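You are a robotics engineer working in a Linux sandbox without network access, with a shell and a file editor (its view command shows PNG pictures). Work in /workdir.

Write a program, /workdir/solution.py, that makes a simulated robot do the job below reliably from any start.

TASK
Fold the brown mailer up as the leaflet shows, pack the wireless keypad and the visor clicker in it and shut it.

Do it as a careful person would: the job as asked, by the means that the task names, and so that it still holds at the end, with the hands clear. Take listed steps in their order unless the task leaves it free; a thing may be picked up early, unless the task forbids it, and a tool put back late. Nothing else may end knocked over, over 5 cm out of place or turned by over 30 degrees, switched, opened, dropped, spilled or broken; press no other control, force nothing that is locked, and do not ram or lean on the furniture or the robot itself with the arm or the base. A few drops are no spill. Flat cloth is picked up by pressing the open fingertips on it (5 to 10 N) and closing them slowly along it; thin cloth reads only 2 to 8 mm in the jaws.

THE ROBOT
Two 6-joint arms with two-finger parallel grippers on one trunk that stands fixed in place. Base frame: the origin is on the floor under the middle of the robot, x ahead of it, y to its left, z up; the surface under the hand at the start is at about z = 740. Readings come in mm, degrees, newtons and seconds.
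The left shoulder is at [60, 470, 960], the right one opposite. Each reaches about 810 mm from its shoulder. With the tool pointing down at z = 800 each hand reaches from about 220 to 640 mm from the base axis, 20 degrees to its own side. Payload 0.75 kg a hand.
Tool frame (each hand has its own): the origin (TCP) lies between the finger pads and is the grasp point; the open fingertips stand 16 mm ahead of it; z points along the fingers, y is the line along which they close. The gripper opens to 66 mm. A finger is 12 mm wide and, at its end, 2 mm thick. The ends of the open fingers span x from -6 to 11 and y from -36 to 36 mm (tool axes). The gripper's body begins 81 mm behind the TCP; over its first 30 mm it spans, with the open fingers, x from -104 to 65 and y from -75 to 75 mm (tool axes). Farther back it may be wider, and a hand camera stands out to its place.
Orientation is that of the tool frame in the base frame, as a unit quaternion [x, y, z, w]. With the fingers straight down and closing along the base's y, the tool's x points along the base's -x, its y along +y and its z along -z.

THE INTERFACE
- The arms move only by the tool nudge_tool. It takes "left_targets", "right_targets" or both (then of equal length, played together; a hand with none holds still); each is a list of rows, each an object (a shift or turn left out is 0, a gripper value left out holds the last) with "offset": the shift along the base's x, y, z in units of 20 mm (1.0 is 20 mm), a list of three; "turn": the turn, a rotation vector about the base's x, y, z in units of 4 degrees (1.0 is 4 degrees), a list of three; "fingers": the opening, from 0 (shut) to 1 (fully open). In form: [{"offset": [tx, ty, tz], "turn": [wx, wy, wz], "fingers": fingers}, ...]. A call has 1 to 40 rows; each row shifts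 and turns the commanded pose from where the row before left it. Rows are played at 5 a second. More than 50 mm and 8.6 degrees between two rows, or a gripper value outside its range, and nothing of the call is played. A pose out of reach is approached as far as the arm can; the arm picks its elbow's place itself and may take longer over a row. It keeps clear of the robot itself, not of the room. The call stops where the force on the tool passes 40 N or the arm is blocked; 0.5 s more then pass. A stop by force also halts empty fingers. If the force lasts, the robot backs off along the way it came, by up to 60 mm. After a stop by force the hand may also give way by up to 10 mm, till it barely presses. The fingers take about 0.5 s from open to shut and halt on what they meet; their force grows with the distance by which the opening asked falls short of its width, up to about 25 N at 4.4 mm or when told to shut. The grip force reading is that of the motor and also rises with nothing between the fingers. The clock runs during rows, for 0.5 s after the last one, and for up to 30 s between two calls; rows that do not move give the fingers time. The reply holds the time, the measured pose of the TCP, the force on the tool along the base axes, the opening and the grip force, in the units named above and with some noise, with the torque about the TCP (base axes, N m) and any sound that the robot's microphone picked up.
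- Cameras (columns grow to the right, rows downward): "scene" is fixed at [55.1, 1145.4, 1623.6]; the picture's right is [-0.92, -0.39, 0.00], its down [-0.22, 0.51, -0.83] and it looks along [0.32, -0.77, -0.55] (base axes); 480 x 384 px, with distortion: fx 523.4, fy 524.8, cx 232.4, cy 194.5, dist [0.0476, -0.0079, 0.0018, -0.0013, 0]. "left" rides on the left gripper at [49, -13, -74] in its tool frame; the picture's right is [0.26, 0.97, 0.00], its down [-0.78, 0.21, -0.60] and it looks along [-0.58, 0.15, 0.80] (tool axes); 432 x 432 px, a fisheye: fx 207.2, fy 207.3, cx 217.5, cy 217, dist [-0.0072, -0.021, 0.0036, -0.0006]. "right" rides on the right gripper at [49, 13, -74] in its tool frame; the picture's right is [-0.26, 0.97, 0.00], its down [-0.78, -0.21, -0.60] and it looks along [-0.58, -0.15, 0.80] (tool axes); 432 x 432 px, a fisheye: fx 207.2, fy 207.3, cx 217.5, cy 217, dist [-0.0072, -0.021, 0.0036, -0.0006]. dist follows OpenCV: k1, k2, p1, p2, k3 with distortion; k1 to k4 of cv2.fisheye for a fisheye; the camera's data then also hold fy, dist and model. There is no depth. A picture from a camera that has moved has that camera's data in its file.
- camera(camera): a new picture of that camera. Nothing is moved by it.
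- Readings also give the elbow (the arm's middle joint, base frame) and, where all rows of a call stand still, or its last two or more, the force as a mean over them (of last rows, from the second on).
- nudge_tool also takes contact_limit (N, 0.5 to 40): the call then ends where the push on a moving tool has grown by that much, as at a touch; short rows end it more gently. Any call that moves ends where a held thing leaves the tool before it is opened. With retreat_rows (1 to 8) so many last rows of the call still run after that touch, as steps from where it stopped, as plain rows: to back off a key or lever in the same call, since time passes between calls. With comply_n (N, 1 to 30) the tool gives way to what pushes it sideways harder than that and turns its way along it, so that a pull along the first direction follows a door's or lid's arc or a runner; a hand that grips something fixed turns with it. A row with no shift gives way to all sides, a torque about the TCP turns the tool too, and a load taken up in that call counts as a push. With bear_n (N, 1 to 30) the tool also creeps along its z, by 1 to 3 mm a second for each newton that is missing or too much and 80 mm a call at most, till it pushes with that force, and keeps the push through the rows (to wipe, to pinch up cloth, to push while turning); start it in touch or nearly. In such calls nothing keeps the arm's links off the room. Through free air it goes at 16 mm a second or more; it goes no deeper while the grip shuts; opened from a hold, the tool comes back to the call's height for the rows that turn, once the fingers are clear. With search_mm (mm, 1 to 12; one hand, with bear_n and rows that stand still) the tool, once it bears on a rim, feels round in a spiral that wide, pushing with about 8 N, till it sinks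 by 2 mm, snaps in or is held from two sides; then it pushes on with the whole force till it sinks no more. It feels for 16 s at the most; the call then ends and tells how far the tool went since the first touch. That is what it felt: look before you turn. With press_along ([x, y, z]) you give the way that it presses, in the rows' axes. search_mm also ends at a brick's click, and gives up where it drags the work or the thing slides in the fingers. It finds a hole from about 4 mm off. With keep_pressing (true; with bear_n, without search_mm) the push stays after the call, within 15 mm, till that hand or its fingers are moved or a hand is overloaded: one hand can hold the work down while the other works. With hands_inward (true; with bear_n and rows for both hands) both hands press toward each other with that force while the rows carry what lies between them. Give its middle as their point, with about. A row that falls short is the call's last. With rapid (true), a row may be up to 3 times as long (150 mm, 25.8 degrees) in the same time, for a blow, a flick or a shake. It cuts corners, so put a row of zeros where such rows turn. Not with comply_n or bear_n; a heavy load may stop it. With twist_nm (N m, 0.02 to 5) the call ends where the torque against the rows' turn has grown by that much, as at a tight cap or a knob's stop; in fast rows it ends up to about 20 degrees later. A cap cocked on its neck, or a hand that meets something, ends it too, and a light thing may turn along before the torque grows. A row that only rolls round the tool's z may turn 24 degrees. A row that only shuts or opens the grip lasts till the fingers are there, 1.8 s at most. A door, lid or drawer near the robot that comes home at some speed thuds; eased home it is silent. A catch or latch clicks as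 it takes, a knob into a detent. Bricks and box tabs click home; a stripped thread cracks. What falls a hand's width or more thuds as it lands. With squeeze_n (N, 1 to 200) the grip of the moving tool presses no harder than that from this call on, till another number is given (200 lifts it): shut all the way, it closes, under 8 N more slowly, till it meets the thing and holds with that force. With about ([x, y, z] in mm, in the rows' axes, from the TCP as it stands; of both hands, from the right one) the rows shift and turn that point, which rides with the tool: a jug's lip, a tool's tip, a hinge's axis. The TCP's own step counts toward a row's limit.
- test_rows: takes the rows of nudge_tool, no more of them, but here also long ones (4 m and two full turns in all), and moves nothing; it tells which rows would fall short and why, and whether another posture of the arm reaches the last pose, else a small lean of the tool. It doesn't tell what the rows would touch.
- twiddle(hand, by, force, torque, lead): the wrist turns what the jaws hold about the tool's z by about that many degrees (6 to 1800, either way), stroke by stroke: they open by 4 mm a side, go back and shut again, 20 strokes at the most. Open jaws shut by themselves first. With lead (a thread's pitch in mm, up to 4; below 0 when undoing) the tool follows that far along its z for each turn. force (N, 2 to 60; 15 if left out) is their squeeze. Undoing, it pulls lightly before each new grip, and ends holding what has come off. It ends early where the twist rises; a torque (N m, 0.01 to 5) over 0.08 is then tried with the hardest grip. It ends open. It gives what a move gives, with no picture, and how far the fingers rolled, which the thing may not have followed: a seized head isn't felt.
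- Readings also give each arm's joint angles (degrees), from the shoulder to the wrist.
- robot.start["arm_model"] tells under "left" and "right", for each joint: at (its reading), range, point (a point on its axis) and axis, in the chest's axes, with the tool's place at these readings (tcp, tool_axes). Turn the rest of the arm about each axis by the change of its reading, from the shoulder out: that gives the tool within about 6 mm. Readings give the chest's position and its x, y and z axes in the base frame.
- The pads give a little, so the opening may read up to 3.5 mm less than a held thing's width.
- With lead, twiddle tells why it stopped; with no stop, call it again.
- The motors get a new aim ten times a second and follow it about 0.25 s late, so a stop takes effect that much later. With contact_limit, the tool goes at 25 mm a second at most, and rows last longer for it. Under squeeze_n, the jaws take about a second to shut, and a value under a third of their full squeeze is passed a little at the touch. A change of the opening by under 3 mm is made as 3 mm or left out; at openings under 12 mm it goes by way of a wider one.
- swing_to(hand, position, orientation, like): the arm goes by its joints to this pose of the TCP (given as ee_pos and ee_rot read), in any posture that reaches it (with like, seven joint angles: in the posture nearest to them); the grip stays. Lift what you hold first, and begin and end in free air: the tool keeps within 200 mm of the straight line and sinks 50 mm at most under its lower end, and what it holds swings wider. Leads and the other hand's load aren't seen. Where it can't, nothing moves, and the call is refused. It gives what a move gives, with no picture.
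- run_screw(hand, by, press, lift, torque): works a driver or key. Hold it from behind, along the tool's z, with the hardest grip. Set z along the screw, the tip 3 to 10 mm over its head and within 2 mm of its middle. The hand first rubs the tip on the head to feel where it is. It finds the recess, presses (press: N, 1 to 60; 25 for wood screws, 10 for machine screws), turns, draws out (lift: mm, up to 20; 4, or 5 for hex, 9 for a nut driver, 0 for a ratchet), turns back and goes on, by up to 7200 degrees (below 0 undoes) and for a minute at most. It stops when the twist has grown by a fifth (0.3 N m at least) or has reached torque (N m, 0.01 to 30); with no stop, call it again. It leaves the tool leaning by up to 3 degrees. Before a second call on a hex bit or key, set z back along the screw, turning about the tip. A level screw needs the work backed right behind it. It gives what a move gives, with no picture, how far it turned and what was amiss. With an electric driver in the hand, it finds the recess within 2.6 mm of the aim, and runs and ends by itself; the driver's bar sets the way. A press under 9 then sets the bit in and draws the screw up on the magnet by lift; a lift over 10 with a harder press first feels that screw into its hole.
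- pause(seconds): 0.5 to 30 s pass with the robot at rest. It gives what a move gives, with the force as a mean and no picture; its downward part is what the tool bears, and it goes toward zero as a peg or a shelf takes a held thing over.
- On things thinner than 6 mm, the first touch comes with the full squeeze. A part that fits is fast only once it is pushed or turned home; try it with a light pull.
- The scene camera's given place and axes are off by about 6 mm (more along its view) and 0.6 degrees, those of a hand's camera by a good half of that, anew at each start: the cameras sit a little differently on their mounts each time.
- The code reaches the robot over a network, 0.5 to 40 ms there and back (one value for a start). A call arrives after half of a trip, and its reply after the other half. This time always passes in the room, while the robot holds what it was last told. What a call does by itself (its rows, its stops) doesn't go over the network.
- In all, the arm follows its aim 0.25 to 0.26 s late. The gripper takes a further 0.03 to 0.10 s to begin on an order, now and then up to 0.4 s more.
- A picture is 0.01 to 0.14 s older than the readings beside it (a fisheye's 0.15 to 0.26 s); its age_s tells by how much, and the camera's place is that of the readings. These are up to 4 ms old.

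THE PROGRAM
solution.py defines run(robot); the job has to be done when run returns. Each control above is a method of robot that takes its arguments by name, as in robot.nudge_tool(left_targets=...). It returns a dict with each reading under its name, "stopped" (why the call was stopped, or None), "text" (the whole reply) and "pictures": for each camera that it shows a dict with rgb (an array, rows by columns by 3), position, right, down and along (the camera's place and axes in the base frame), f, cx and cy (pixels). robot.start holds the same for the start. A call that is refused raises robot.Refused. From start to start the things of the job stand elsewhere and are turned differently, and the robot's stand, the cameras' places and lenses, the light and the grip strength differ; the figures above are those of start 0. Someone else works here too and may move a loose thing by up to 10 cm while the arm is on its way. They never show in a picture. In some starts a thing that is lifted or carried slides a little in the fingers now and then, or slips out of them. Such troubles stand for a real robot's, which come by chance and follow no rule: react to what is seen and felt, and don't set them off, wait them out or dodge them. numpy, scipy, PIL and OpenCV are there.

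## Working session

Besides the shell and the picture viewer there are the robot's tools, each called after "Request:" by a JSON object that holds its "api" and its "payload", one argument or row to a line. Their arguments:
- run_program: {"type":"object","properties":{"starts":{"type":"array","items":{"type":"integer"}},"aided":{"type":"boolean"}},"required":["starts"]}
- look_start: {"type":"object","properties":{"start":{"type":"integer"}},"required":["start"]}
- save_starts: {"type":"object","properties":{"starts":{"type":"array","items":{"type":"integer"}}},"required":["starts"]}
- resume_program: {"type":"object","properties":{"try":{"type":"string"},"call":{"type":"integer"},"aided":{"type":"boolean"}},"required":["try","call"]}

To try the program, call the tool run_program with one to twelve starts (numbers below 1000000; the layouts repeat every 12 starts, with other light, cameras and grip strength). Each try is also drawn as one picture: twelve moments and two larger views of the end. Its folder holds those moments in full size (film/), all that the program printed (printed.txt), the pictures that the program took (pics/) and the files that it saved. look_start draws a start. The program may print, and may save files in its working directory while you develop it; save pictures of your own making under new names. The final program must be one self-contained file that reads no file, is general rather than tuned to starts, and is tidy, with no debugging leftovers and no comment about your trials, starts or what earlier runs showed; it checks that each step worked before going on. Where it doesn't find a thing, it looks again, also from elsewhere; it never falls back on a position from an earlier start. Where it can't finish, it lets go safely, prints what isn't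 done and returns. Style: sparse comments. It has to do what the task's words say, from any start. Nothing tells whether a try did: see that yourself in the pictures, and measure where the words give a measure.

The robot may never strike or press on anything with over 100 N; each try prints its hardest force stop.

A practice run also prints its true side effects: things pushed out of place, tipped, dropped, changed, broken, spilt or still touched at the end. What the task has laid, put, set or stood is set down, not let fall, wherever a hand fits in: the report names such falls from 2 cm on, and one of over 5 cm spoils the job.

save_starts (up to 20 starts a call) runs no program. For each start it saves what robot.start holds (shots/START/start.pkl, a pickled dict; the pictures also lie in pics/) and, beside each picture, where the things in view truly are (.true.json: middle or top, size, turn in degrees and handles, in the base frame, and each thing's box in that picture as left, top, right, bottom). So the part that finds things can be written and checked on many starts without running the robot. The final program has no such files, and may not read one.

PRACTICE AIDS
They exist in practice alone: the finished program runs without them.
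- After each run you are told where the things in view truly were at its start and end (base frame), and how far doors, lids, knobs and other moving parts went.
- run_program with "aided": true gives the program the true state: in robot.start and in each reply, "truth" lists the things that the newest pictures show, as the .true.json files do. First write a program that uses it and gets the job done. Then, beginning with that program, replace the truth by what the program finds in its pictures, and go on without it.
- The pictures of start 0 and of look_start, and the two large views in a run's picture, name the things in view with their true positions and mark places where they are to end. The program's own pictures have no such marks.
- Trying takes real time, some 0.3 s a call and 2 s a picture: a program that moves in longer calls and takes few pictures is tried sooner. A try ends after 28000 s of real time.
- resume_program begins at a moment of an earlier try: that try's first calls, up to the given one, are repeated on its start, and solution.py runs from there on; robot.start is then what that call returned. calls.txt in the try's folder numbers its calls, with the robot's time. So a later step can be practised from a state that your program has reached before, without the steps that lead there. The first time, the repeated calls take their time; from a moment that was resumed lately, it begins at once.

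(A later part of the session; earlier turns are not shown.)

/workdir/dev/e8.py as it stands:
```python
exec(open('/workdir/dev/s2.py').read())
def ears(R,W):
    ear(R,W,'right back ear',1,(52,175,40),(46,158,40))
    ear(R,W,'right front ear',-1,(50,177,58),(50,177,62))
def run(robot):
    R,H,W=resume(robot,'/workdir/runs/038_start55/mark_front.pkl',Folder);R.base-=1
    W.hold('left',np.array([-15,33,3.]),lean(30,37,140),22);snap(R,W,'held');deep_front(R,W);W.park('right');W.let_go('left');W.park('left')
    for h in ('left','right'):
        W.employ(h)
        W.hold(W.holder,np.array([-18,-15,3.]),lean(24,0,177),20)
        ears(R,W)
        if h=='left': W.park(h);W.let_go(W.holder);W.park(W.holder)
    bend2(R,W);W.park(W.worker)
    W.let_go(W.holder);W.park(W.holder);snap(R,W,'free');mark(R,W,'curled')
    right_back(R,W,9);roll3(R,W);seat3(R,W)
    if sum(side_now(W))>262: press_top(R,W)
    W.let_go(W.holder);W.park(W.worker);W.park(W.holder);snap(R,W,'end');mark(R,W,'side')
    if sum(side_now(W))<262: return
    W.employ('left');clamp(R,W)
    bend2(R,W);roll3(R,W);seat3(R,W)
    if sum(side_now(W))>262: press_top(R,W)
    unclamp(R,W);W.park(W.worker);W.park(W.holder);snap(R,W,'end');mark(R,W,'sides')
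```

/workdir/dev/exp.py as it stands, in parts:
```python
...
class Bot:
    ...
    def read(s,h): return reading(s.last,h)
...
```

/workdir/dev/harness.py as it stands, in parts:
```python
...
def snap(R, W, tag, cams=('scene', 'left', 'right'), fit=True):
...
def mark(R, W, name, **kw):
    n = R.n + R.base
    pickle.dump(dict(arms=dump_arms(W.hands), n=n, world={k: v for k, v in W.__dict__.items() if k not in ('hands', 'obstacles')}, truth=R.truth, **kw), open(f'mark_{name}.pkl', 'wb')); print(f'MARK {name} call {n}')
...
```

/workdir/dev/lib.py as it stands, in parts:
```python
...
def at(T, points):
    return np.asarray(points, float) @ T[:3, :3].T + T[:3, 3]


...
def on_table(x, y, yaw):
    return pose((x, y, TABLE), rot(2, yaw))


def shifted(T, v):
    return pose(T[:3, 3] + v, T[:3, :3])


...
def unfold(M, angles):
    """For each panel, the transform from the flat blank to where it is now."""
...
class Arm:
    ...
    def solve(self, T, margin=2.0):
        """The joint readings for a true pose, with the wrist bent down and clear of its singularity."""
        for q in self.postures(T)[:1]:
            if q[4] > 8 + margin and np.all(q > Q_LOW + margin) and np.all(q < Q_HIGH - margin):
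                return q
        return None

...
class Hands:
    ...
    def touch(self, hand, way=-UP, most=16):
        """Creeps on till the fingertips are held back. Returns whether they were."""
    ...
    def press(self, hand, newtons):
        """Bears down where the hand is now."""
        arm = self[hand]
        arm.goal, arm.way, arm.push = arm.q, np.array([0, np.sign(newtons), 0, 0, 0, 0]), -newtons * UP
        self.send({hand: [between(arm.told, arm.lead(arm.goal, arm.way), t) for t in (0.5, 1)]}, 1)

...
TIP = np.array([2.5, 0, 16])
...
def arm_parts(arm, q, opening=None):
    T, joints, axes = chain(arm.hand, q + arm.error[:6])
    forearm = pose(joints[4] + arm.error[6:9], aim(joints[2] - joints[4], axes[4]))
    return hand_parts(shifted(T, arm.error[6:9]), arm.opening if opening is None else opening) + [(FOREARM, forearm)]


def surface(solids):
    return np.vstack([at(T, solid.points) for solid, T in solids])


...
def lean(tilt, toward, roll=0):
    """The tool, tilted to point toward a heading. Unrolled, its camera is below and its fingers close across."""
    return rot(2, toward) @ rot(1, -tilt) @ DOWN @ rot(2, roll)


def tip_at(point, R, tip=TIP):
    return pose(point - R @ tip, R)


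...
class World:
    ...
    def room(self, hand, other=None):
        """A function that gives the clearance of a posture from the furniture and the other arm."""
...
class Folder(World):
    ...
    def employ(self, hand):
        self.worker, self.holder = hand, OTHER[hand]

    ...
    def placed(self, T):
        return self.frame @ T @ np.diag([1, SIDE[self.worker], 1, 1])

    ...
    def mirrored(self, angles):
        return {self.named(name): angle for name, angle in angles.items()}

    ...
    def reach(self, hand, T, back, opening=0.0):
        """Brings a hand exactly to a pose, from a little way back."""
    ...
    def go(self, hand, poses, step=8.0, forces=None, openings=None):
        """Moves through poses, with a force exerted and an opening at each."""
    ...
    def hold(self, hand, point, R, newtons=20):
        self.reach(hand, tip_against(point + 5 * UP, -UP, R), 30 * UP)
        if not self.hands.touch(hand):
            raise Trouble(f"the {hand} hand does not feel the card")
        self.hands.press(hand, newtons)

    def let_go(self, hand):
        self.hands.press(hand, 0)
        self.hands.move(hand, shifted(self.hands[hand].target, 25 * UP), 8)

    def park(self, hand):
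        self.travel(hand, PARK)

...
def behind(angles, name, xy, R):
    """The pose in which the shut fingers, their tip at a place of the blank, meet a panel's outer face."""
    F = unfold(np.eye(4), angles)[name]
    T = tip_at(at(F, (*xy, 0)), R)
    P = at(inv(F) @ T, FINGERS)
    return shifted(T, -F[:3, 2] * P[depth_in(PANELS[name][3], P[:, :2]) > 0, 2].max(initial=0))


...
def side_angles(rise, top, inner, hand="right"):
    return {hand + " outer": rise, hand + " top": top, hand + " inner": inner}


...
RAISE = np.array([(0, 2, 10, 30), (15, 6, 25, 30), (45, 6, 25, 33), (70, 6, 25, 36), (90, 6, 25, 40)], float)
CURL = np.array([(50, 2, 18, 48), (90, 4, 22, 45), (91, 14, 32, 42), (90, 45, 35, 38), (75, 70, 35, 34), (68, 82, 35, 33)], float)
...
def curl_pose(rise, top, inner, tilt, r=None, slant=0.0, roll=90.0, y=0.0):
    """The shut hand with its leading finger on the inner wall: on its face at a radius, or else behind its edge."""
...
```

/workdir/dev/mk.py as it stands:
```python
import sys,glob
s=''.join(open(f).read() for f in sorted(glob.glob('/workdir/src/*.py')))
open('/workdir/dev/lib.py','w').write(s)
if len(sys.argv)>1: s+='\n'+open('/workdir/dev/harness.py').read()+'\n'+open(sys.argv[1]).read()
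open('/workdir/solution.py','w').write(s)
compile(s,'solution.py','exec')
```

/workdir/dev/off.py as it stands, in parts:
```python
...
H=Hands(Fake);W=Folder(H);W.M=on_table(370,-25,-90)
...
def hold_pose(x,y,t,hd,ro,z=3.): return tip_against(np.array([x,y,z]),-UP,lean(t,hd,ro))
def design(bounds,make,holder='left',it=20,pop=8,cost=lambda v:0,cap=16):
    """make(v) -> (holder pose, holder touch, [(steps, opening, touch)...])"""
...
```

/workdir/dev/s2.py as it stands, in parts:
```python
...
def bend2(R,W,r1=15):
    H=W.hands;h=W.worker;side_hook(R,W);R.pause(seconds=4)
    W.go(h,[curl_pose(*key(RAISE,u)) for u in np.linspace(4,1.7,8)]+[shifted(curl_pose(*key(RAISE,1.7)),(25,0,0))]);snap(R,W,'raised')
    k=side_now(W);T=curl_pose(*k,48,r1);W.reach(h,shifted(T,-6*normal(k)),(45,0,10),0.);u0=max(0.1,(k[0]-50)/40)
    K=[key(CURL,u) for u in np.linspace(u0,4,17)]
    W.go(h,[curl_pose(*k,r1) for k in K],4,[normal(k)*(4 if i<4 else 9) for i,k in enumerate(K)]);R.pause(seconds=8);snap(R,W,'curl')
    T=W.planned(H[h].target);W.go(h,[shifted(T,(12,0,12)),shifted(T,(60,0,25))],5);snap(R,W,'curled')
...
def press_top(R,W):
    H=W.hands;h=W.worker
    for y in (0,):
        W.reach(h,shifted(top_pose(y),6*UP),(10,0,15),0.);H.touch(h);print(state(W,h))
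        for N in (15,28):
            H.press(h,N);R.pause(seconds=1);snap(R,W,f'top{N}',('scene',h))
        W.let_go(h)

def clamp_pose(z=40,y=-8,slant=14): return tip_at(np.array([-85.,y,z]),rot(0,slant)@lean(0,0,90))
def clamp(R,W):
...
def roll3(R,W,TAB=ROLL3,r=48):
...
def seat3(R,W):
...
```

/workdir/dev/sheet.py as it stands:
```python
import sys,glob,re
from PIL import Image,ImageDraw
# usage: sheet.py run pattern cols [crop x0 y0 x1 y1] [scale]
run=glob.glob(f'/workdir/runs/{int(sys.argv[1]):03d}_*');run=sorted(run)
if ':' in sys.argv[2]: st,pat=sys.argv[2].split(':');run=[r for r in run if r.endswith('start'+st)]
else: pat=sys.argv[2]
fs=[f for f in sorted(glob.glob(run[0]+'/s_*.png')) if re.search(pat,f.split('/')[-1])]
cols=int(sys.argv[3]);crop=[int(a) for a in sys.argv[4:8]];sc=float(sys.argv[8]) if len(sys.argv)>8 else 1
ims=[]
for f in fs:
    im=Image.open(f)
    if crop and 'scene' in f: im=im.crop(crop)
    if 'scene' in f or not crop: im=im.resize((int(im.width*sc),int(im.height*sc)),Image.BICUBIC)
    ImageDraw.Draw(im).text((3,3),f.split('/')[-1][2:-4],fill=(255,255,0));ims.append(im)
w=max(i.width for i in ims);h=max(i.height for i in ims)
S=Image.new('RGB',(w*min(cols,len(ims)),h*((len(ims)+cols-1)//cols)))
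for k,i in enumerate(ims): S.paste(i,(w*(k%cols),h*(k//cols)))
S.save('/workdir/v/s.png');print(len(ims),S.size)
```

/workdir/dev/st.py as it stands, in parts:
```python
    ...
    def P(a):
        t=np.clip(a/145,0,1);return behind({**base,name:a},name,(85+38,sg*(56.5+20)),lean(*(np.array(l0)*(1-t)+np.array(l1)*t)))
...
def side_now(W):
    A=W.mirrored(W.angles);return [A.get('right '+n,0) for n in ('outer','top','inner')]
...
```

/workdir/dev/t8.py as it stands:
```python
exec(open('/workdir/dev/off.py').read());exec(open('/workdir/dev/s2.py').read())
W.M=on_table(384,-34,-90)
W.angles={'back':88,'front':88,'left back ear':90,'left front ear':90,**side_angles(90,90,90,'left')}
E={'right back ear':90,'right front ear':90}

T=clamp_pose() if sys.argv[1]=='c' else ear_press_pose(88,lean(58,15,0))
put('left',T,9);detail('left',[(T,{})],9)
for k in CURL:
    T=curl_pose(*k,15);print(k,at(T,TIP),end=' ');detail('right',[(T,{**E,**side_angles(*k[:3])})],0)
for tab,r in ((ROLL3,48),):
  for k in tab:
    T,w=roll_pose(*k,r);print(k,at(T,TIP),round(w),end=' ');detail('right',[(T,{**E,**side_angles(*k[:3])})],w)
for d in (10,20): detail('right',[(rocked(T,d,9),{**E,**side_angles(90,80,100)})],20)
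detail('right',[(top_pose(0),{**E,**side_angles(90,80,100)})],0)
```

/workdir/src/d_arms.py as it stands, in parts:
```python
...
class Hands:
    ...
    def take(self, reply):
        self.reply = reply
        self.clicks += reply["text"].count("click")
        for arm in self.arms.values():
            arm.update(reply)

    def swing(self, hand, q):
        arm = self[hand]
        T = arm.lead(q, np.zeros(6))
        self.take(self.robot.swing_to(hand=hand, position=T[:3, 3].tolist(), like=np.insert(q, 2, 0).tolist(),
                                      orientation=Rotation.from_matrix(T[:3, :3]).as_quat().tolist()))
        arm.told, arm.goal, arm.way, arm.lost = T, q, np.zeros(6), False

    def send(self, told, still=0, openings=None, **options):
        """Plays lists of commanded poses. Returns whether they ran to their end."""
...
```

```bash
cd /workdir && sed -i 's/def clamp_pose(z=40,y=-8,slant=14): return tip_at(np.array(\[-85.,y,z\]),rot(0,slant)@lean(0,0,90))/def clamp_pose(z=36,y=-6,slant=38): return tip_at(np.array([-85.,y,z]),rot(0,slant)@lean(0,0,-90))/' dev/s2.py && python3 dev/mk.py dev/e8.py && timeout 100 python3 dev/t8.py c | sed "s/'Rbe': 90, 'Rfe': 90, //" | sed -n '1p;10,16p'
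```

```text
{} room 30 q [ 66.  40.  93. -54.  44. 105.] front:1/30 Lfe:4/30 Lbe:7/30 Louter:1/30 Ltop:1/30 Linner:1/30
[86. 72. 35. 12.  6.] [69.  -8.  49.1] 61 {'Router': 86, 'Rtop': 72, 'Rinner': 35} room 19 q [  50.   29.  103.   -3.   32. -126.] Rfe:12/30 Router:8/30 Rtop:10/30 Rinner:2/30
[90. 82. 40.  6.  2.] [66.  -8.  36.4] 52 {'Router': 90, 'Rtop': 82, 'Rinner': 40} room 11 q [  52.   32.   98.  -10.   38. -120.] Rfe:7/30 Rbe:10/30 Router:4/30 Rtop:6/30 Rinner:2/30
[90. 88. 48.  0.  1.] [69.  -8.  29.1] 44 {'Router': 90, 'Rtop': 88, 'Rinner': 48} room 4 q [  54.   35.   94.  -14.   44. -117.] Rfe:6/30 Rbe:9/30 Router:3/30 Rtop:3/30 Rinner:3/30
[90. 90. 56. -5.  4.] [73.7 -8.  25.1] 41 {'Router': 90, 'Rtop': 90, 'Rinner': 56} room 1 q [  55.   38.   91.  -17.   50. -115.] Rfe:6/30 Rbe:10/30 Router:2/30 Rtop:2/30 Rinner:3/30
{'Router': 90, 'Rtop': 80, 'Rinner': 100} room 1 q [  57.   43.   82.  -21.   62. -114.] front:12/19 Rfe:-6/30 Rbe:6/30 Router:-5/30 Rtop:-8/30 Rinner:-5/30
{'Router': 90, 'Rtop': 80, 'Rinner': 100} room 6 q [  59.   49.   73.  -24.   74. -114.] floor:11/30 front:8/15 Rfe:-6/30 Rbe:6/30 Router:-3/30 Rtop:-8/30 Rinner:-8/30
{'Router': 90, 'Rtop': 80, 'Rinner': 100} room 30 q [ 32.  29. 112.  76.  38. -31.] Router:6/30 Rtop:3/30 Rinner:3/30
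```

```bash
cd /workdir && cat > dev/t9.py <<'E'
exec(open('/workdir/dev/off.py').read());exec(open('/workdir/dev/s2.py').read())
W.M=on_table(384,-34,-90)
W.angles={'back':88,'front':88,'left back ear':90,'left front ear':90,**side_angles(90,90,90,'left')}
E={'right back ear':90,'right front ear':90}
steps=[(curl_pose(*k,15),{**E,**side_angles(*k[:3])}) for k in CURL[[1,3]]]+[(curl_pose(*RAISE[-1]),{**E,**side_angles(*RAISE[-1][:3])})]
design([(-25,5),(-30,0),(5,35),(-40,60),(-180,180)],lambda v:(hold_pose(*v),('floor',),[(steps,0,('right inner','right top'))]),it=12,pop=8,cost=lambda v:-v[0]*.03)
E
timeout 500 python3 dev/t9.py | sed "s/'Rbe': 90, 'Rfe': 90, //"
```

```text
best [-23.  -9.  11.  53. 143.] 11.4
{'Router': 90, 'Rtop': 4, 'Rinner': 22} room 30 q [  59.   51.   68.   -6.   50. -118.] floor:2/30 front:10/22
{'Router': 90, 'Rtop': 6, 'Rinner': 25} room 30 q [  59.   51.   68.   -6.   50. -118.] floor:2/30 front:10/22
{'Router': 90, 'Rtop': 4, 'Rinner': 22} room 30 q [ 31.  26. 113.  73.  39. -28.] Rtop:11/30 Rinner:3/30
{'Router': 90, 'Rtop': 45, 'Rinner': 35} room 26 q [ 36.  28. 108.  60.  35. -12.] Rtop:9/30 Rinner:2/30
{'Router': 90, 'Rtop': 6, 'Rinner': 25} room 19 q [ 35.  24. 108.  58.  38.  -9.] Rinner:1/30
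```

```bash
cd /workdir && python3 - <<'E'
s=open('dev/e8.py').read()
a=s.index("    W.employ('left');clamp")
s=s[:a]+"""    W.employ('left');W.hold(W.holder,np.array([-23,-9,3.]),lean(11,53,143),20)
    bend2(R,W);W.park(W.worker);W.let_go(W.holder)
    W.reach(W.holder,tip_at(np.array([-76.,0,72]),lean(45,0,-90)),(-10,0,15),0.);H.touch(W.holder);H.press(W.holder,12)
    roll3(R,W);seat3(R,W)
    if sum(side_now(W))>262: press_top(R,W)
    W.let_go(W.holder);W.park(W.worker);W.park(W.holder);snap(R,W,'end');mark(R,W,'sides')
"""
open('dev/e8.py','w').write(s)
E
python3 dev/mk.py dev/e8.py && echo ok
```

```text
ok
```

Request:
{"api": "resume_program", "payload": {
  "try": "038_start55",
  "call": 307,
  "aided": true
}}

```text
start 55: the program crashed; ended at 590 s after 97 calls; force stops 0; side effects: wj mailer is still touched; picture: runs/051_start55/film.png
truly, at the start (base frame, mm): brown mailer middle [315.0, 5.0, 741.0], turned -84.0 degrees; wireless keypad middle [530.0, -281.0, 749.0], turned -144.0 degrees; brown mailer inside top [319.0, 5.0, 743.0], turned -84.0 degrees; visor clicker middle [429.0, 254.0, 748.0], turned 108.0 degrees; brown mailer right back ear middle [411.0, -96.0, 741.0], turned to 0.0 degrees (shut 90.0, open 0.0); brown mailer right wall top middle [330.0, -148.0, 741.0], turned to 0.0 degrees (shut 90.0, open 0.0); brown mailer right inner wall middle [333.0, -181.0, 741.0], turned to 0.0 degrees (shut 90.0, open 0.0); brown mailer right outer wall middle [327.0, -114.0, 741.0], turned to -0.0 degrees (shut 90.0, open 0.0); brown mailer right lid wing middle [497.0, -77.0, 741.0], turned to 0.0 degrees (shut 90.0, open 0.0); brown mailer right front ear middle [240.0, -113.0, 741.0], turned to -0.0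 degrees (shut 90.0, open 0.0); brown mailer back wall middle [401.0, 13.0, 741.0], turned to -0.0 degrees (shut 90.0, open 0.0); brown mailer lid middle [486.0, 22.0, 741.0], turned to -0.0 degrees (shut 90.0, open 0.0); brown mailer front wall middle [228.0, -4.0, 741.0], turned to 0.0 degrees (shut 90.0, open 0.0); brown mailer left outer wall middle [303.0, 123.0, 741.0], turned to -0.0 degrees (shut 90.0, open 0.0); brown mailer left front ear middle [219.0, 105.0, 741.0], turned to -0.0 degrees (shut 90.0, open 0.0); brown mailer left wall top middle [300.0, 157.0, 741.0], turned to 0.0 degrees (shut 90.0, open 0.0)
truly, at the end (base frame, mm): brown mailer middle [382.0, -37.0, 741.0], turned -91.0 degrees; wireless keypad middle [344.0, -420.0, 749.0], turned -144.0 degrees; brown mailer inside top [386.0, -37.0, 743.0], turned -91.0 degrees; visor clicker middle [429.0, 254.0, 748.0], turned 108.0 degrees; brown mailer front wall middle [326.0, -36.0, 772.0], turned to 91.0 degrees (shut 90.0, open 0.0); brown mailer right front ear middle [308.0, -139.0, 771.0], turned to -43.2 degrees (shut 90.0, open 0.0); brown mailer left front ear middle [352.0, 51.0, 770.0], turned to 85.2 degrees (shut 90.0, open 0.0); brown mailer left back ear middle [430.0, 51.0, 779.0], turned to 82.7 degrees (shut 90.0, open 0.0); brown mailer back wall middle [452.0, -38.0, 769.0], turned to 64.1 degrees (shut 90.0, open 0.0); brown mailer left outer wall middle [384.0, 82.0, 741.0], turned to 0.0 degrees (shut 90.0, open 0.0); brown mailer left wall top middle [384.0, 116.0, 742.0], turned to 0.5 degrees (shut 90.0, open 0.0); brown mailer right back ear middle [428.0, -125.0, 779.0], turned to 84.6 degrees (shut 90.0, open 0.0); brown mailer right outer wall middle [381.0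, -156.0, 742.0], turned to 0.0 degrees (shut 90.0, open 0.0); brown mailer right wall top middle [381.0, -190.0, 742.0], turned to 0.8 degrees (shut 90.0, open 0.0); brown mailer lid middle [490.0, -38.0, 846.0], turned to -0.6 degrees (shut 90.0, open 0.0); brown mailer right inner wall middle [380.0, -223.0, 742.0], turned to -0.0 degrees (shut 90.0, open 0.0)
truly, parts that move: brown mailer right back ear turns from 90 (shut) to 0 (open) degrees: 0 at the start, 0 to 143.3 on the way, 84.6 at the end; brown mailer right wall top turns from 90 (shut) to 0 (open) degrees: 0 at the start, 0 to 0.9 on the way, 0.8 at the end; brown mailer right inner wall turns from 90 (shut) to 0 (open) degrees: 0 at the start, 0 to 0 on the way, -0 at the end; brown mailer right outer wall turns from 90 (shut) to 0 (open) degrees: -0 at the start, -0 to 0.1 on the way, 0 at the end; brown mailer right lid wing turns from 90 (shut) to 0 (open) degrees: 0 at the start, -1.3 to 0 on the way, -1.1 at the end; brown mailer right front ear turns from 90 (shut) to 0 (open) degrees: -0 at the start, -76.8 to -0 on the way, -43.2 at the end; brown mailer back wall turns from 90 (shut) to 0 (open) degrees: -0 at the start, -0 to 74.2 on the way, 64.1 at the end; brown mailer lid turns from 90 (shut) to 0 (open) degrees: -0 at the start, -0.6 to -0 on the way, -0.6 at the end
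[16] held: box=381,-37,-91 back=74 front=85 Lfe=-8 Ltop=1 lid=-1 Rbe=6 Rfe=-8 Rwing=-1 Rtop=1 
[25] over: front=161 Lfe=-77 Ltop=0 Rfe=-77 
[29] front: front=96 Lfe=-43 Rfe=-43 
[56] ear: box=382,-36,-91 back=66 Lbe=83 
[67] ear: front=91 Lfe=85 
[95] ear: box=382,-37,-91 back=64 Rbe=85 
  [96] ODD right hand out of reach, approached as far as the arm can: row 11 (row 11: the arm would meet the robot's body; short by 6.0 mm and 0.0 degrees)
Traceback (most recent call last):
  File "solution.py", line 1100, in run
    ears(R,W)
    ~~~~^^^^^
  File "solution.py", line 1093, in ears
    ear(R,W,'right front ear',-1,(50,177,58),(50,177,62))
    ~~~^^^^^^^^^^^^^^^^^^^^^^^^^^^^^^^^^^^^^^^^^^^^^^^^^^
  File "<string>", line 7, in ear
  File "solution.py", line 856, in reach
    self.travel(hand, H.joint_path(hand, [self.placed(shifted(T, back))])[0])
    ~~~~~~~~~~~^^^^^^^^^^^^^^^^^^^^^^^^^^^^^^^^^^^^^^^^^^^^^^^^^^^^^^^^^^^^^^
  File "solution.py", line 780, in travel
    self.hands.swing(hand, q)
    ~~~~~~~~~~~~~~~~^^^^^^^^^
  File "solution.py", line 448, in swing
    self.take(self.robot.swing_to(hand=hand, position=T[:3, 3].tolist(), like=np.insert(q, 2, 0).tolist(),
              ~~~~~~~~~~~~~~~~~~~^^^^^^^^^^^^^^^^^^^^^^^^^^^^^^^^^^^^^^^^^^^^^^^^^^^^^^^^^^^^^^^^^^^^^^^^^
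  File "solution.py", line 1032, in f
    r = getattr(s.r, name)(**kw); s.n += 1; s.t = time.time(); s.note(r)
Refused: it found no way there; nothing moved
```

```bash
cd /workdir && cat > dev/t9.py <<'E'
exec(open('/workdir/dev/off.py').read());exec(open('/workdir/dev/s2.py').read())
W.M=on_table(379,-37,-91.5)
base={'front':91,'right front ear':-43};name='right front ear'
for roll in (58,66):
    T=behind(base,name,(123,-76.5),lean(50,177,roll));n=unfold(np.eye(4),base)[name][:3,2]
    for X in (shifted(T,-8*n),shifted(T,-14*n+(25,0,25))):
        q=H['right'].solve(W.placed(X));P=arm_parts(H['right'],q,0)
        print(roll,q.round(),[ (surface([p])[np.argmin(surface([p])[:,0])].round()).tolist() for p in P[2:]])
E
timeout 100 python3 dev/t9.py
```

```text
58 [  46.   29.  137.  131.   40. -108.] [[193.0, -162.0, 878.0], [183.0, -190.0, 816.0], [202.0, -288.0, 930.0], [270.0, -208.0, 896.0], [154.0, -304.0, 1222.0]]
58 [  44.   22.  142.  126.   39. -105.] [[188.0, -183.0, 903.0], [178.0, -211.0, 841.0], [198.0, -308.0, 955.0], [266.0, -229.0, 921.0], [136.0, -332.0, 1242.0]]
66 [  46.   29.  137.  131.   40. -100.] [[202.0, -158.0, 884.0], [183.0, -185.0, 823.0], [205.0, -285.0, 935.0], [276.0, -211.0, 893.0], [154.0, -304.0, 1221.0]]
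66 [ 44.  22. 142. 126.  39. -97.] [[197.0, -179.0, 909.0], [178.0, -205.0, 848.0], [201.0, -306.0, 960.0], [271.0, -232.0, 918.0], [137.0, -332.0, 1242.0]]
--
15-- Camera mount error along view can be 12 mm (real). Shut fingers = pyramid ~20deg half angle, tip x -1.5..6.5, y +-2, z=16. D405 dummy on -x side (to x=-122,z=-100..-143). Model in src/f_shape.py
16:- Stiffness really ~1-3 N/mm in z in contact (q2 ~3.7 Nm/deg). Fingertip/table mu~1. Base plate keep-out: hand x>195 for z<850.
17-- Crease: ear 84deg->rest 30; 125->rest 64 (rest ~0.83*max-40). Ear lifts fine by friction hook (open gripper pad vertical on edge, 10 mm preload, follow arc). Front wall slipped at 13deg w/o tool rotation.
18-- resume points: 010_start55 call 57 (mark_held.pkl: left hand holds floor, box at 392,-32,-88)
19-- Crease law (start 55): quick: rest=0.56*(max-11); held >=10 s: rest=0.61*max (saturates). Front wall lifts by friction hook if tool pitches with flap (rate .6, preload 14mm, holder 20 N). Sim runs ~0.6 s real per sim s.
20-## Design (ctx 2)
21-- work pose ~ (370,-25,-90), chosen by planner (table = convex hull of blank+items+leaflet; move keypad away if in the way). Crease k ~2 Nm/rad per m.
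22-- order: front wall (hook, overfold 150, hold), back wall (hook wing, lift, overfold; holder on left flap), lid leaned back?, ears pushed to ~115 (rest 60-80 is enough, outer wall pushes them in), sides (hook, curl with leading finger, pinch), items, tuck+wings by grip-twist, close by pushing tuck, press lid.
--
39-- side hook: chain may rise as a whole and stay on the pad -> release far outward (r+30); always check shut fingers are empty (run 045 lifted the box).
40:- run 046: pinch gives top<=56 (stack thickness), no click. Creases seem elastic to ~11 deg then plateau (M_y ~1.9 Nm/m) -> bend localises in inner crease. Idea: bend top first (outer at stop, push at r1~15), overfold top at outer~55.
```

View /workdir/runs/051_start55/s_095_ear_scene.png

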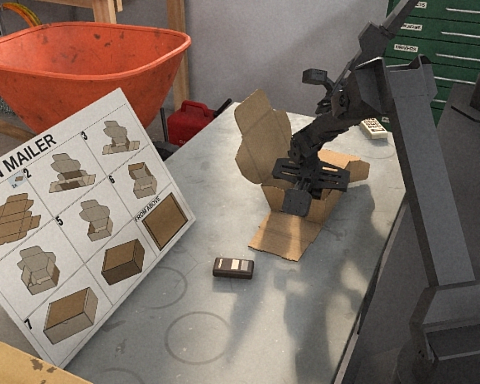

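```bash
cd /workdir && cat > dev/t9.py <<'E'
exec(open('/workdir/dev/off.py').read());exec(open('/workdir/dev/s2.py').read())
W.M=on_table(379,-37,-91.5)
base={'front':91,'right front ear':-43};name='right front ear'
for r,L in product((38,46),((50,177,66),(50,190,66),(50,200,66),(35,190,66),(25,200,66))):
    T=behind(base,name,(85+r,-76.5),lean(*L));n=unfold(np.eye(4),base)[name][:3,2];o=[]
    for X in (T,shifted(T,-6*n),shifted(T,-9*n+(15,0,25))):
        q=H['right'].solve(W.placed(X));P=arm_parts(H['right'],q,0);o.append(round(W.room('right')(P)))
    print(r,L,at(T,TIP),o,q.round())
E
timeout 100 python3 dev/t9.py
```

```text
38 (50, 177, 66) [  83.2 -113.8   22.5] [0, -4, -2] [ 44.  23. 140. 125.  38. -96.]
38 (50, 190, 66) [  73.1 -124.6   22.7] [8, 4, 1] [ 42.  25. 135. 105.  41. -87.]
38 (50, 200, 66) [  65.4 -132.8   22.8] [16, 12, 9] [ 42.  27. 129.  91.  45. -82.]
38 (35, 190, 66) [  83.5 -113.4   22.5] [16, 12, 13] [ 46.  20. 130.  75.  28. -54.]
38 (25, 200, 66) [  87.6 -109.1   22.4] [25, 21, 25] [ 48.  20. 122.  43.  33. -31.]
46 (50, 177, 66) [ 101.8 -105.5   22.4] [8, 4, 1] [ 40.  22. 142. 121.  40. -96.]
46 (50, 190, 66) [  83.4 -125.3   22.7] [7, 3, 0] [ 41.  24. 136. 104.  42. -89.]
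46 (50, 200, 66) [  76.8 -132.4   22.8] [16, 12, 10] [ 40.  26. 131.  90.  45. -83.]
46 (35, 190, 66) [  93.2 -114.8   22.5] [15, 11, 11] [ 45.  19. 131.  76.  29. -56.]
46 (25, 200, 66) [  96.7 -111.    22.5] [23, 19, 22] [ 47.  19. 124.  44.  32. -32.]
```

```bash
cd /workdir && python3 - <<'E'
s=open('src/d_arms.py').read()
s=s.replace("""        self.take(self.robot.swing_to(hand=hand, position=T[:3, 3].tolist(), like=np.insert(q, 2, 0).tolist(),
                                      orientation=Rotation.from_matrix(T[:3, :3]).as_quat().tolist()))
""","""        try:
            self.take(self.robot.swing_to(hand=hand, position=T[:3, 3].tolist(), like=np.insert(q, 2, 0).tolist(),
                                          orientation=Rotation.from_matrix(T[:3, :3]).as_quat().tolist()))
        except self.robot.Refused:
            return False
""").replace("T, q, np.zeros(6), False\n","T, q, np.zeros(6), False\n        return True\n")
open('src/d_arms.py','w').write(s)
s=open('dev/e8.py').read()
a=s.index("def ears");b=s.index("def run")
s=s[:a]+'''
EARS={'right back ear':np.array([(0,52,175,40),(145,46,158,40)],float),'right front ear':np.array([(-45,28,198,66),(30,50,177,66)],float)}
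def ear(R,W,name,top=142,hold=8):
    H=W.hands;h=W.worker;base=W.mirrored(W.angles);tab=EARS[name];sg=1 if 'back' in name else -1
    def P(a): return behind({**base,name:a},name,(85+38,sg*(56.5+20)),lean(*[np.interp(a,tab[:,0],c) for c in tab.T[1:]]))
    def F(a): return unfold(np.eye(4),{**base,name:a})[name][:3,2]*max(a,0)/45
    a0=base.get(name,0);n=unfold(np.eye(4),base)[name][:3,2]
    W.reach(h,shifted(P(a0),-7*n),np.array([18,0,28.])-3*n)
    A=np.linspace(a0,top,18);W.go(h,[P(a) for a in A],8,[F(a) for a in A])
    R.pause(seconds=hold)
    W.go(h,[P(a) for a in np.linspace(top,65,8)]+[shifted(P(65),(25,0,25))]);snap(R,W,'ear')
def ears(R,W):
    for n in EARS: ear(R,W,n)
'''+s[b:]
open('dev/e8.py','w').write(s)
E
python3 dev/mk.py dev/e8.py && echo ok
```

```text
ok
```

Request:
{"api": "resume_program", "payload": {
  "try": "038_start55",
  "call": 307,
  "aided": true
}}

```text
start 55: the program crashed; ended at 1032 s after 408 calls; force stops 1, the hardest at 51 N; side effects: wj mailer right side is still touched; wj mailer left side is still touched; wj mailer left inner is still touched; picture: runs/052_start55/film.png
truly, at the start (base frame, mm): brown mailer middle [315.0, 5.0, 741.0], turned -84.0 degrees; wireless keypad middle [530.0, -281.0, 749.0], turned -144.0 degrees; brown mailer inside top [319.0, 5.0, 743.0], turned -84.0 degrees; visor clicker middle [429.0, 254.0, 748.0], turned 108.0 degrees; brown mailer right back ear middle [411.0, -96.0, 741.0], turned to 0.0 degrees (shut 90.0, open 0.0); brown mailer right wall top middle [330.0, -148.0, 741.0], turned to 0.0 degrees (shut 90.0, open 0.0); brown mailer right inner wall middle [333.0, -181.0, 741.0], turned to 0.0 degrees (shut 90.0, open 0.0); brown mailer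 right outer wall middle [327.0, -114.0, 741.0], turned to -0.0 degrees (shut 90.0, open 0.0); brown mailer right lid wing middle [497.0, -77.0, 741.0], turned to 0.0 degrees (shut 90.0, open 0.0); brown mailer right front ear middle [240.0, -113.0, 741.0], turned to -0.0 degrees (shut 90.0, open 0.0); brown mailer back wall middle [401.0, 13.0, 741.0], turned to -0.0 degrees (shut 90.0, open 0.0); brown mailer lid middle [486.0, 22.0, 741.0], turned to -0.0 degrees (shut 90.0, open 0.0); brown mailer front wall middle [228.0, -4.0, 741.0], turned to 0.0 degrees (shut 90.0, open 0.0); brown mailer left outer wall middle [303.0, 123.0, 741.0], turned to -0.0 degrees (shut 90.0, open 0.0); brown mailer left front ear middle [219.0, 105.0, 741.0], turned to -0.0 degrees (shut 90.0, open 0.0); brown mailer left wall top middle [300.0, 157.0, 741.0], turned to 0.0 degrees (shut 90.0, open 0.0)
truly, at the end (base frame, mm): brown mailer middle [378.0, -133.0, 741.0], turned -90.0 degrees; wireless keypad middle [344.0, -420.0, 749.0], turned -144.0 degrees; brown mailer inside top [382.0, -133.0, 743.0], turned -90.0 degrees; visor clicker middle [429.0, 254.0, 748.0], turned 108.0 degrees; brown mailer left inner wall middle [378.0, -65.0, 796.0], turned to 108.1 degrees (shut 90.0, open 0.0); brown mailer right wall top middle [378.0, -218.0, 802.0], turned to 93.2 degrees (shut 90.0, open 0.0); brown mailer left wall top middle [378.0, -38.0, 806.0], turned to 13.4 degrees (shut 90.0, open 0.0); brown mailer left front ear middle [345.0, -48.0, 771.0], turned to 88.9 degrees (shut 90.0, open 0.0); brown mailer left outer wall middle [378.0, -41.0, 772.0], turned to 83.1 degrees (shut 90.0, open 0.0); brown mailer right outer wall middle [378.0, -221.0, 772.0], turned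 to 89.8 degrees (shut 90.0, open 0.0); brown mailer right inner wall middle [378.0, -214.0, 772.0], turned to 86.1 degrees (shut 90.0, open 0.0); brown mailer left back ear middle [410.0, -56.0, 770.0], turned to 109.2 degrees (shut 90.0, open 0.0); brown mailer right back ear middle [409.0, -218.0, 770.0], turned to 89.5 degrees (shut 90.0, open 0.0); brown mailer right front ear middle [346.0, -218.0, 771.0], turned to 89.5 degrees (shut 90.0, open 0.0); brown mailer right lid wing middle [432.0, -232.0, 858.0], turned to -1.0 degrees (shut 90.0, open 0.0); brown mailer front wall middle [321.0, -133.0, 772.0], turned to 88.7 degrees (shut 90.0, open 0.0)
truly, parts that move: brown mailer right back ear turns from 90 (shut) to 0 (open) degrees: 0 at the start, 0 to 144.9 on the way, 89.5 at the end; brown mailer right wall top turns from 90 (shut) to 0 (open) degrees: 0 at the start, 0 to 94.9 on the way, 93.2 at the end; brown mailer right inner wall turns from 90 (shut) to 0 (open) degrees: 0 at the start, 0 to 109 on the way, 86.1 at the end; brown mailer right outer wall turns from 90 (shut) to 0 (open) degrees: -0 at the start, -0 to 90.4 on the way, 89.8 at the end; brown mailer right lid wing turns from 90 (shut) to 0 (open) degrees: 0 at the start, -1.3 to 0 on the way, -1 at the end; brown mailer right front ear turns from 90 (shut) to 0 (open) degrees: -0 at the start, -76.7 to 145 on the way, 89.5 at the end; brown mailer back wall turns from 90 (shut) to 0 (open) degrees: -0 at the start, -0 to 92.5 on the way, 91.3 at the end; brown mailer lid turns from 90 (shut) to 0 (open) degrees: -0 at the start, -0.6 to -0 on the way, -0.1 at the end
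 tip [83.6 -6.8 35.2] aim [83.8 -7.1 34.8] F [ 1.1 -0.6  0.9] w 8.7
[232] N0: TILT 1  
r tip [83.2 -6.4 35.8] aim [83.6 -6.8 35.2] F [ 3.9 -2.2  0.4] w 9.0
[237] sq10: TILT 1 Lbe=82 
  [238] ODD heard: click, click
r tip [85.6 -7.9 27.3] aim [83.8 -5.7 35.8] F [-2.6  0.8 15.3] w 9.8
[241] N20: box=386,-34,-91 Lbe=80 Rinner=101 Rtop=80 
[246] out: Rinner=100 Rtop=79 
r tip [75.3 -0.1 64.9] aim [76. -0. 62.] F [ 2.7 -1.5  4.2] w 0.0
[266] top15:  
[270] top28: Rinner=86 Rtop=95 
[279] end: front=89 lid=-1 | fit [3.3 3.3] -1.2 0.54
MARK side call 586
touch [222.5   7.4   8.9]
in [204.2  -2.   12.6] [-5.1 -4.8  1.3]
up [29.6  7.  75.8] 81.37201291175415
[305] hooked: box=387,-34,-91 Louter=0 
touch [225.4   4.1   0.6]
in [214.   -7.7   0.6] [-7.3 -6.   2.7]
up [43.7  1.5 54.1] 69.5016104447414
[325] hooked: box=389,-36,-93 back=90 Linner=-1 Louter=1 Ltop=-1 lid=0 Rtop=94 
touch [224.5   6.    0.7]
in [213.3  -3.3   0.7] [-8.5 -5.5  4.6]
up [37.5  2.9 55.4] 66.89210114850694
[344] hooked: box=390,-36,-94 Linner=1 Louter=2 Ltop=1 
[360] raised:  
  [362] ODD stopped in row 5 (left hand): the force on the tool passed its limit at 51 N (the readings are from after the stop); the commanded pose is now the measured one
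[369] curl: box=375,-131,-92 back=88 Lbe=81 Lfe=82 Linner=22 Louter=9 Ltop=22 
[373] curled: Louter=10 Ltop=21 
l tip [70.8 -6.2 46.6] aim [69.  -8.  49.1] F [ 9.7 -4.9 10.8] w 61.3
[405] u2: box=378,-133,-90 back=91 Lbe=117 Lfe=89 Linner=66 Louter=80 Ltop=51 Rtop=93 
l tip [67.1 -6.4 37. ] aim [66.  -8.  36.4] F [13.  -6.3 13.3] w 53.5
[408] u3: Lbe=109 Linner=108 Louter=83 Ltop=13 
Traceback (most recent call last):
  File "solution.py", line 1125, in run
    roll3(R,W);seat3(R,W)
    ~~~~~^^^^^
  File "<string>", line 67, in roll3
  File "solution.py", line 874, in go
    return H.follow(hand, path, 1, pushes=extras[:, :3], openings=extras[:, 3])
           ~~~~~~~~^^^^^^^^^^^^^^^^^^^^^^^^^^^^^^^^^^^^^^^^^^^^^^^^^^^^^^^^^^^^
  File "solution.py", line 514, in follow
    return self.run({hand: self.joint_path(hand, poses)}, still, **options)
                           ~~~~~~~~~~~~~~~^^^^^^^^^^^^^
  File "solution.py", line 505, in joint_path
    raise Trouble(f"the {hand} arm cannot reach")
<run_path>.Trouble: the left arm cannot reach
```

```bash
cd /workdir && sed -n '8,48p' runs/052_start55/printed.txt | cut -c1-150; python3 dev/sheet.py 52 's_(279|305|325|344|360)_.*_(scene|left)' 4
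```

```text
touch [217.8   1.2   1.5]
in [214.1   0.2   1.8] [18.5 -6.9 10. ]
up [35.1 -3.2 44.2] 56.45076428622323
[121] hooked: box=382,-36,-90 lid=0 Rinner=1 Router=1 Rtop=2 
touch [218.   -0.4   1.4]
in [212.3  -1.3   1.7] [14.5 -3.9 10. ]
up [35.2 -2.7 44.6] 56.78268590504777
[136] hooked: box=383,-36,-90 Router=2 
touch [217.6  -0.7   1.7]
in [212.1  -1.8   1.8] [15.3 -6.7  9.2]
up [35.7 -2.9 44.1] 56.798033912151034
[154] hooked:  
[168] raised: Rinner=7 Router=44 Rtop=17 
[177] curl: back=64 Rbe=85 Rfe=89 Rinner=14 Router=81 Rtop=69 
[181] curled: Rfe=86 Rinner=7 Router=48 Rtop=39 
[188] free: box=384,-36,-90 
MARK curled call 495
[201] upright: box=386,-36,-91 back=92 Lbe=80 Rbe=88 
r tip [68.  -6.  51.2] aim [69.  -8.  49.1] F [ 6.2 -1.8  4.1] w 61.0
[212] u2: Rbe=89 Rfe=89 Rinner=27 Router=81 Rtop=83 
r tip [67.7 -5.5 41. ] aim [66.  -8.  36.4] F [ 8.8 -2.9  5.8] w 52.6
[215] u3: Rinner=58 Router=83 Rtop=67 
r tip [72.3 -7.2 29.7] aim [73.7 -8.  25.1] F [ 6.4 -2.   3.1] w 41.2
[218] u5: box=386,-35,-91 Rinner=84 Router=87 Rtop=61 
[221] wait: back=91 front=89 Rinner=82 Rtop=64 
r tip [79.9 -8.1 34.4] aim [83.  -8.  30.5] F [-9.1  5.  -4.3] w 21.8
[224] close: box=387,-31,-91 Lbe=86 Lfe=83 Rbe=90 Rinner=96 Router=89 Rtop=72 
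  [225] ODD stopped in row 4 (right hand): the held thing left the tool; the commanded pose is now the measured one
r tip [85.9 -8.6 34.8] aim [85.9 -8.6 34.8] F [ 4.8 -2.2  0.5] w 10.9
[227] close: box=387,-33,-91 Lbe=82 Rfe=90 Rinner=109 Router=90 Rtop=69 
8.7
[230] pinch: TILT 1 box=387,-33,-90 front=88 Lbe=81 Louter=1 Rinner=107 Rtop=73 
r tip [83.6 -6.8 35.2] aim [83.8 -7.1 34.8] F [ 1.1 -0.6  0.9] w 8.7
[232] N0: TILT 1  
r tip [83.2 -6.4 35.8] aim [83.6 -6.8 35.2] F [ 3.9 -2.2  0.4] w 9.0
[237] sq10: TILT 1 Lbe=82 
  [238] ODD heard: click, click
r tip [85.6 -7.9 27.3] aim [83.8 -5.7 35.8] F [-2.6  0.8 15.3] w 9.8
[241] N20: box=386,-34,-91 Lbe=80 Rinner=101 Rtop=80 
[246] out: Rinner=100 Rtop=79 
r tip [75.3 -0.1 64.9] aim [76. -0. 62.] F [ 2.7 -1.5  4.2] w 0.0
10 (1920, 1296)
```

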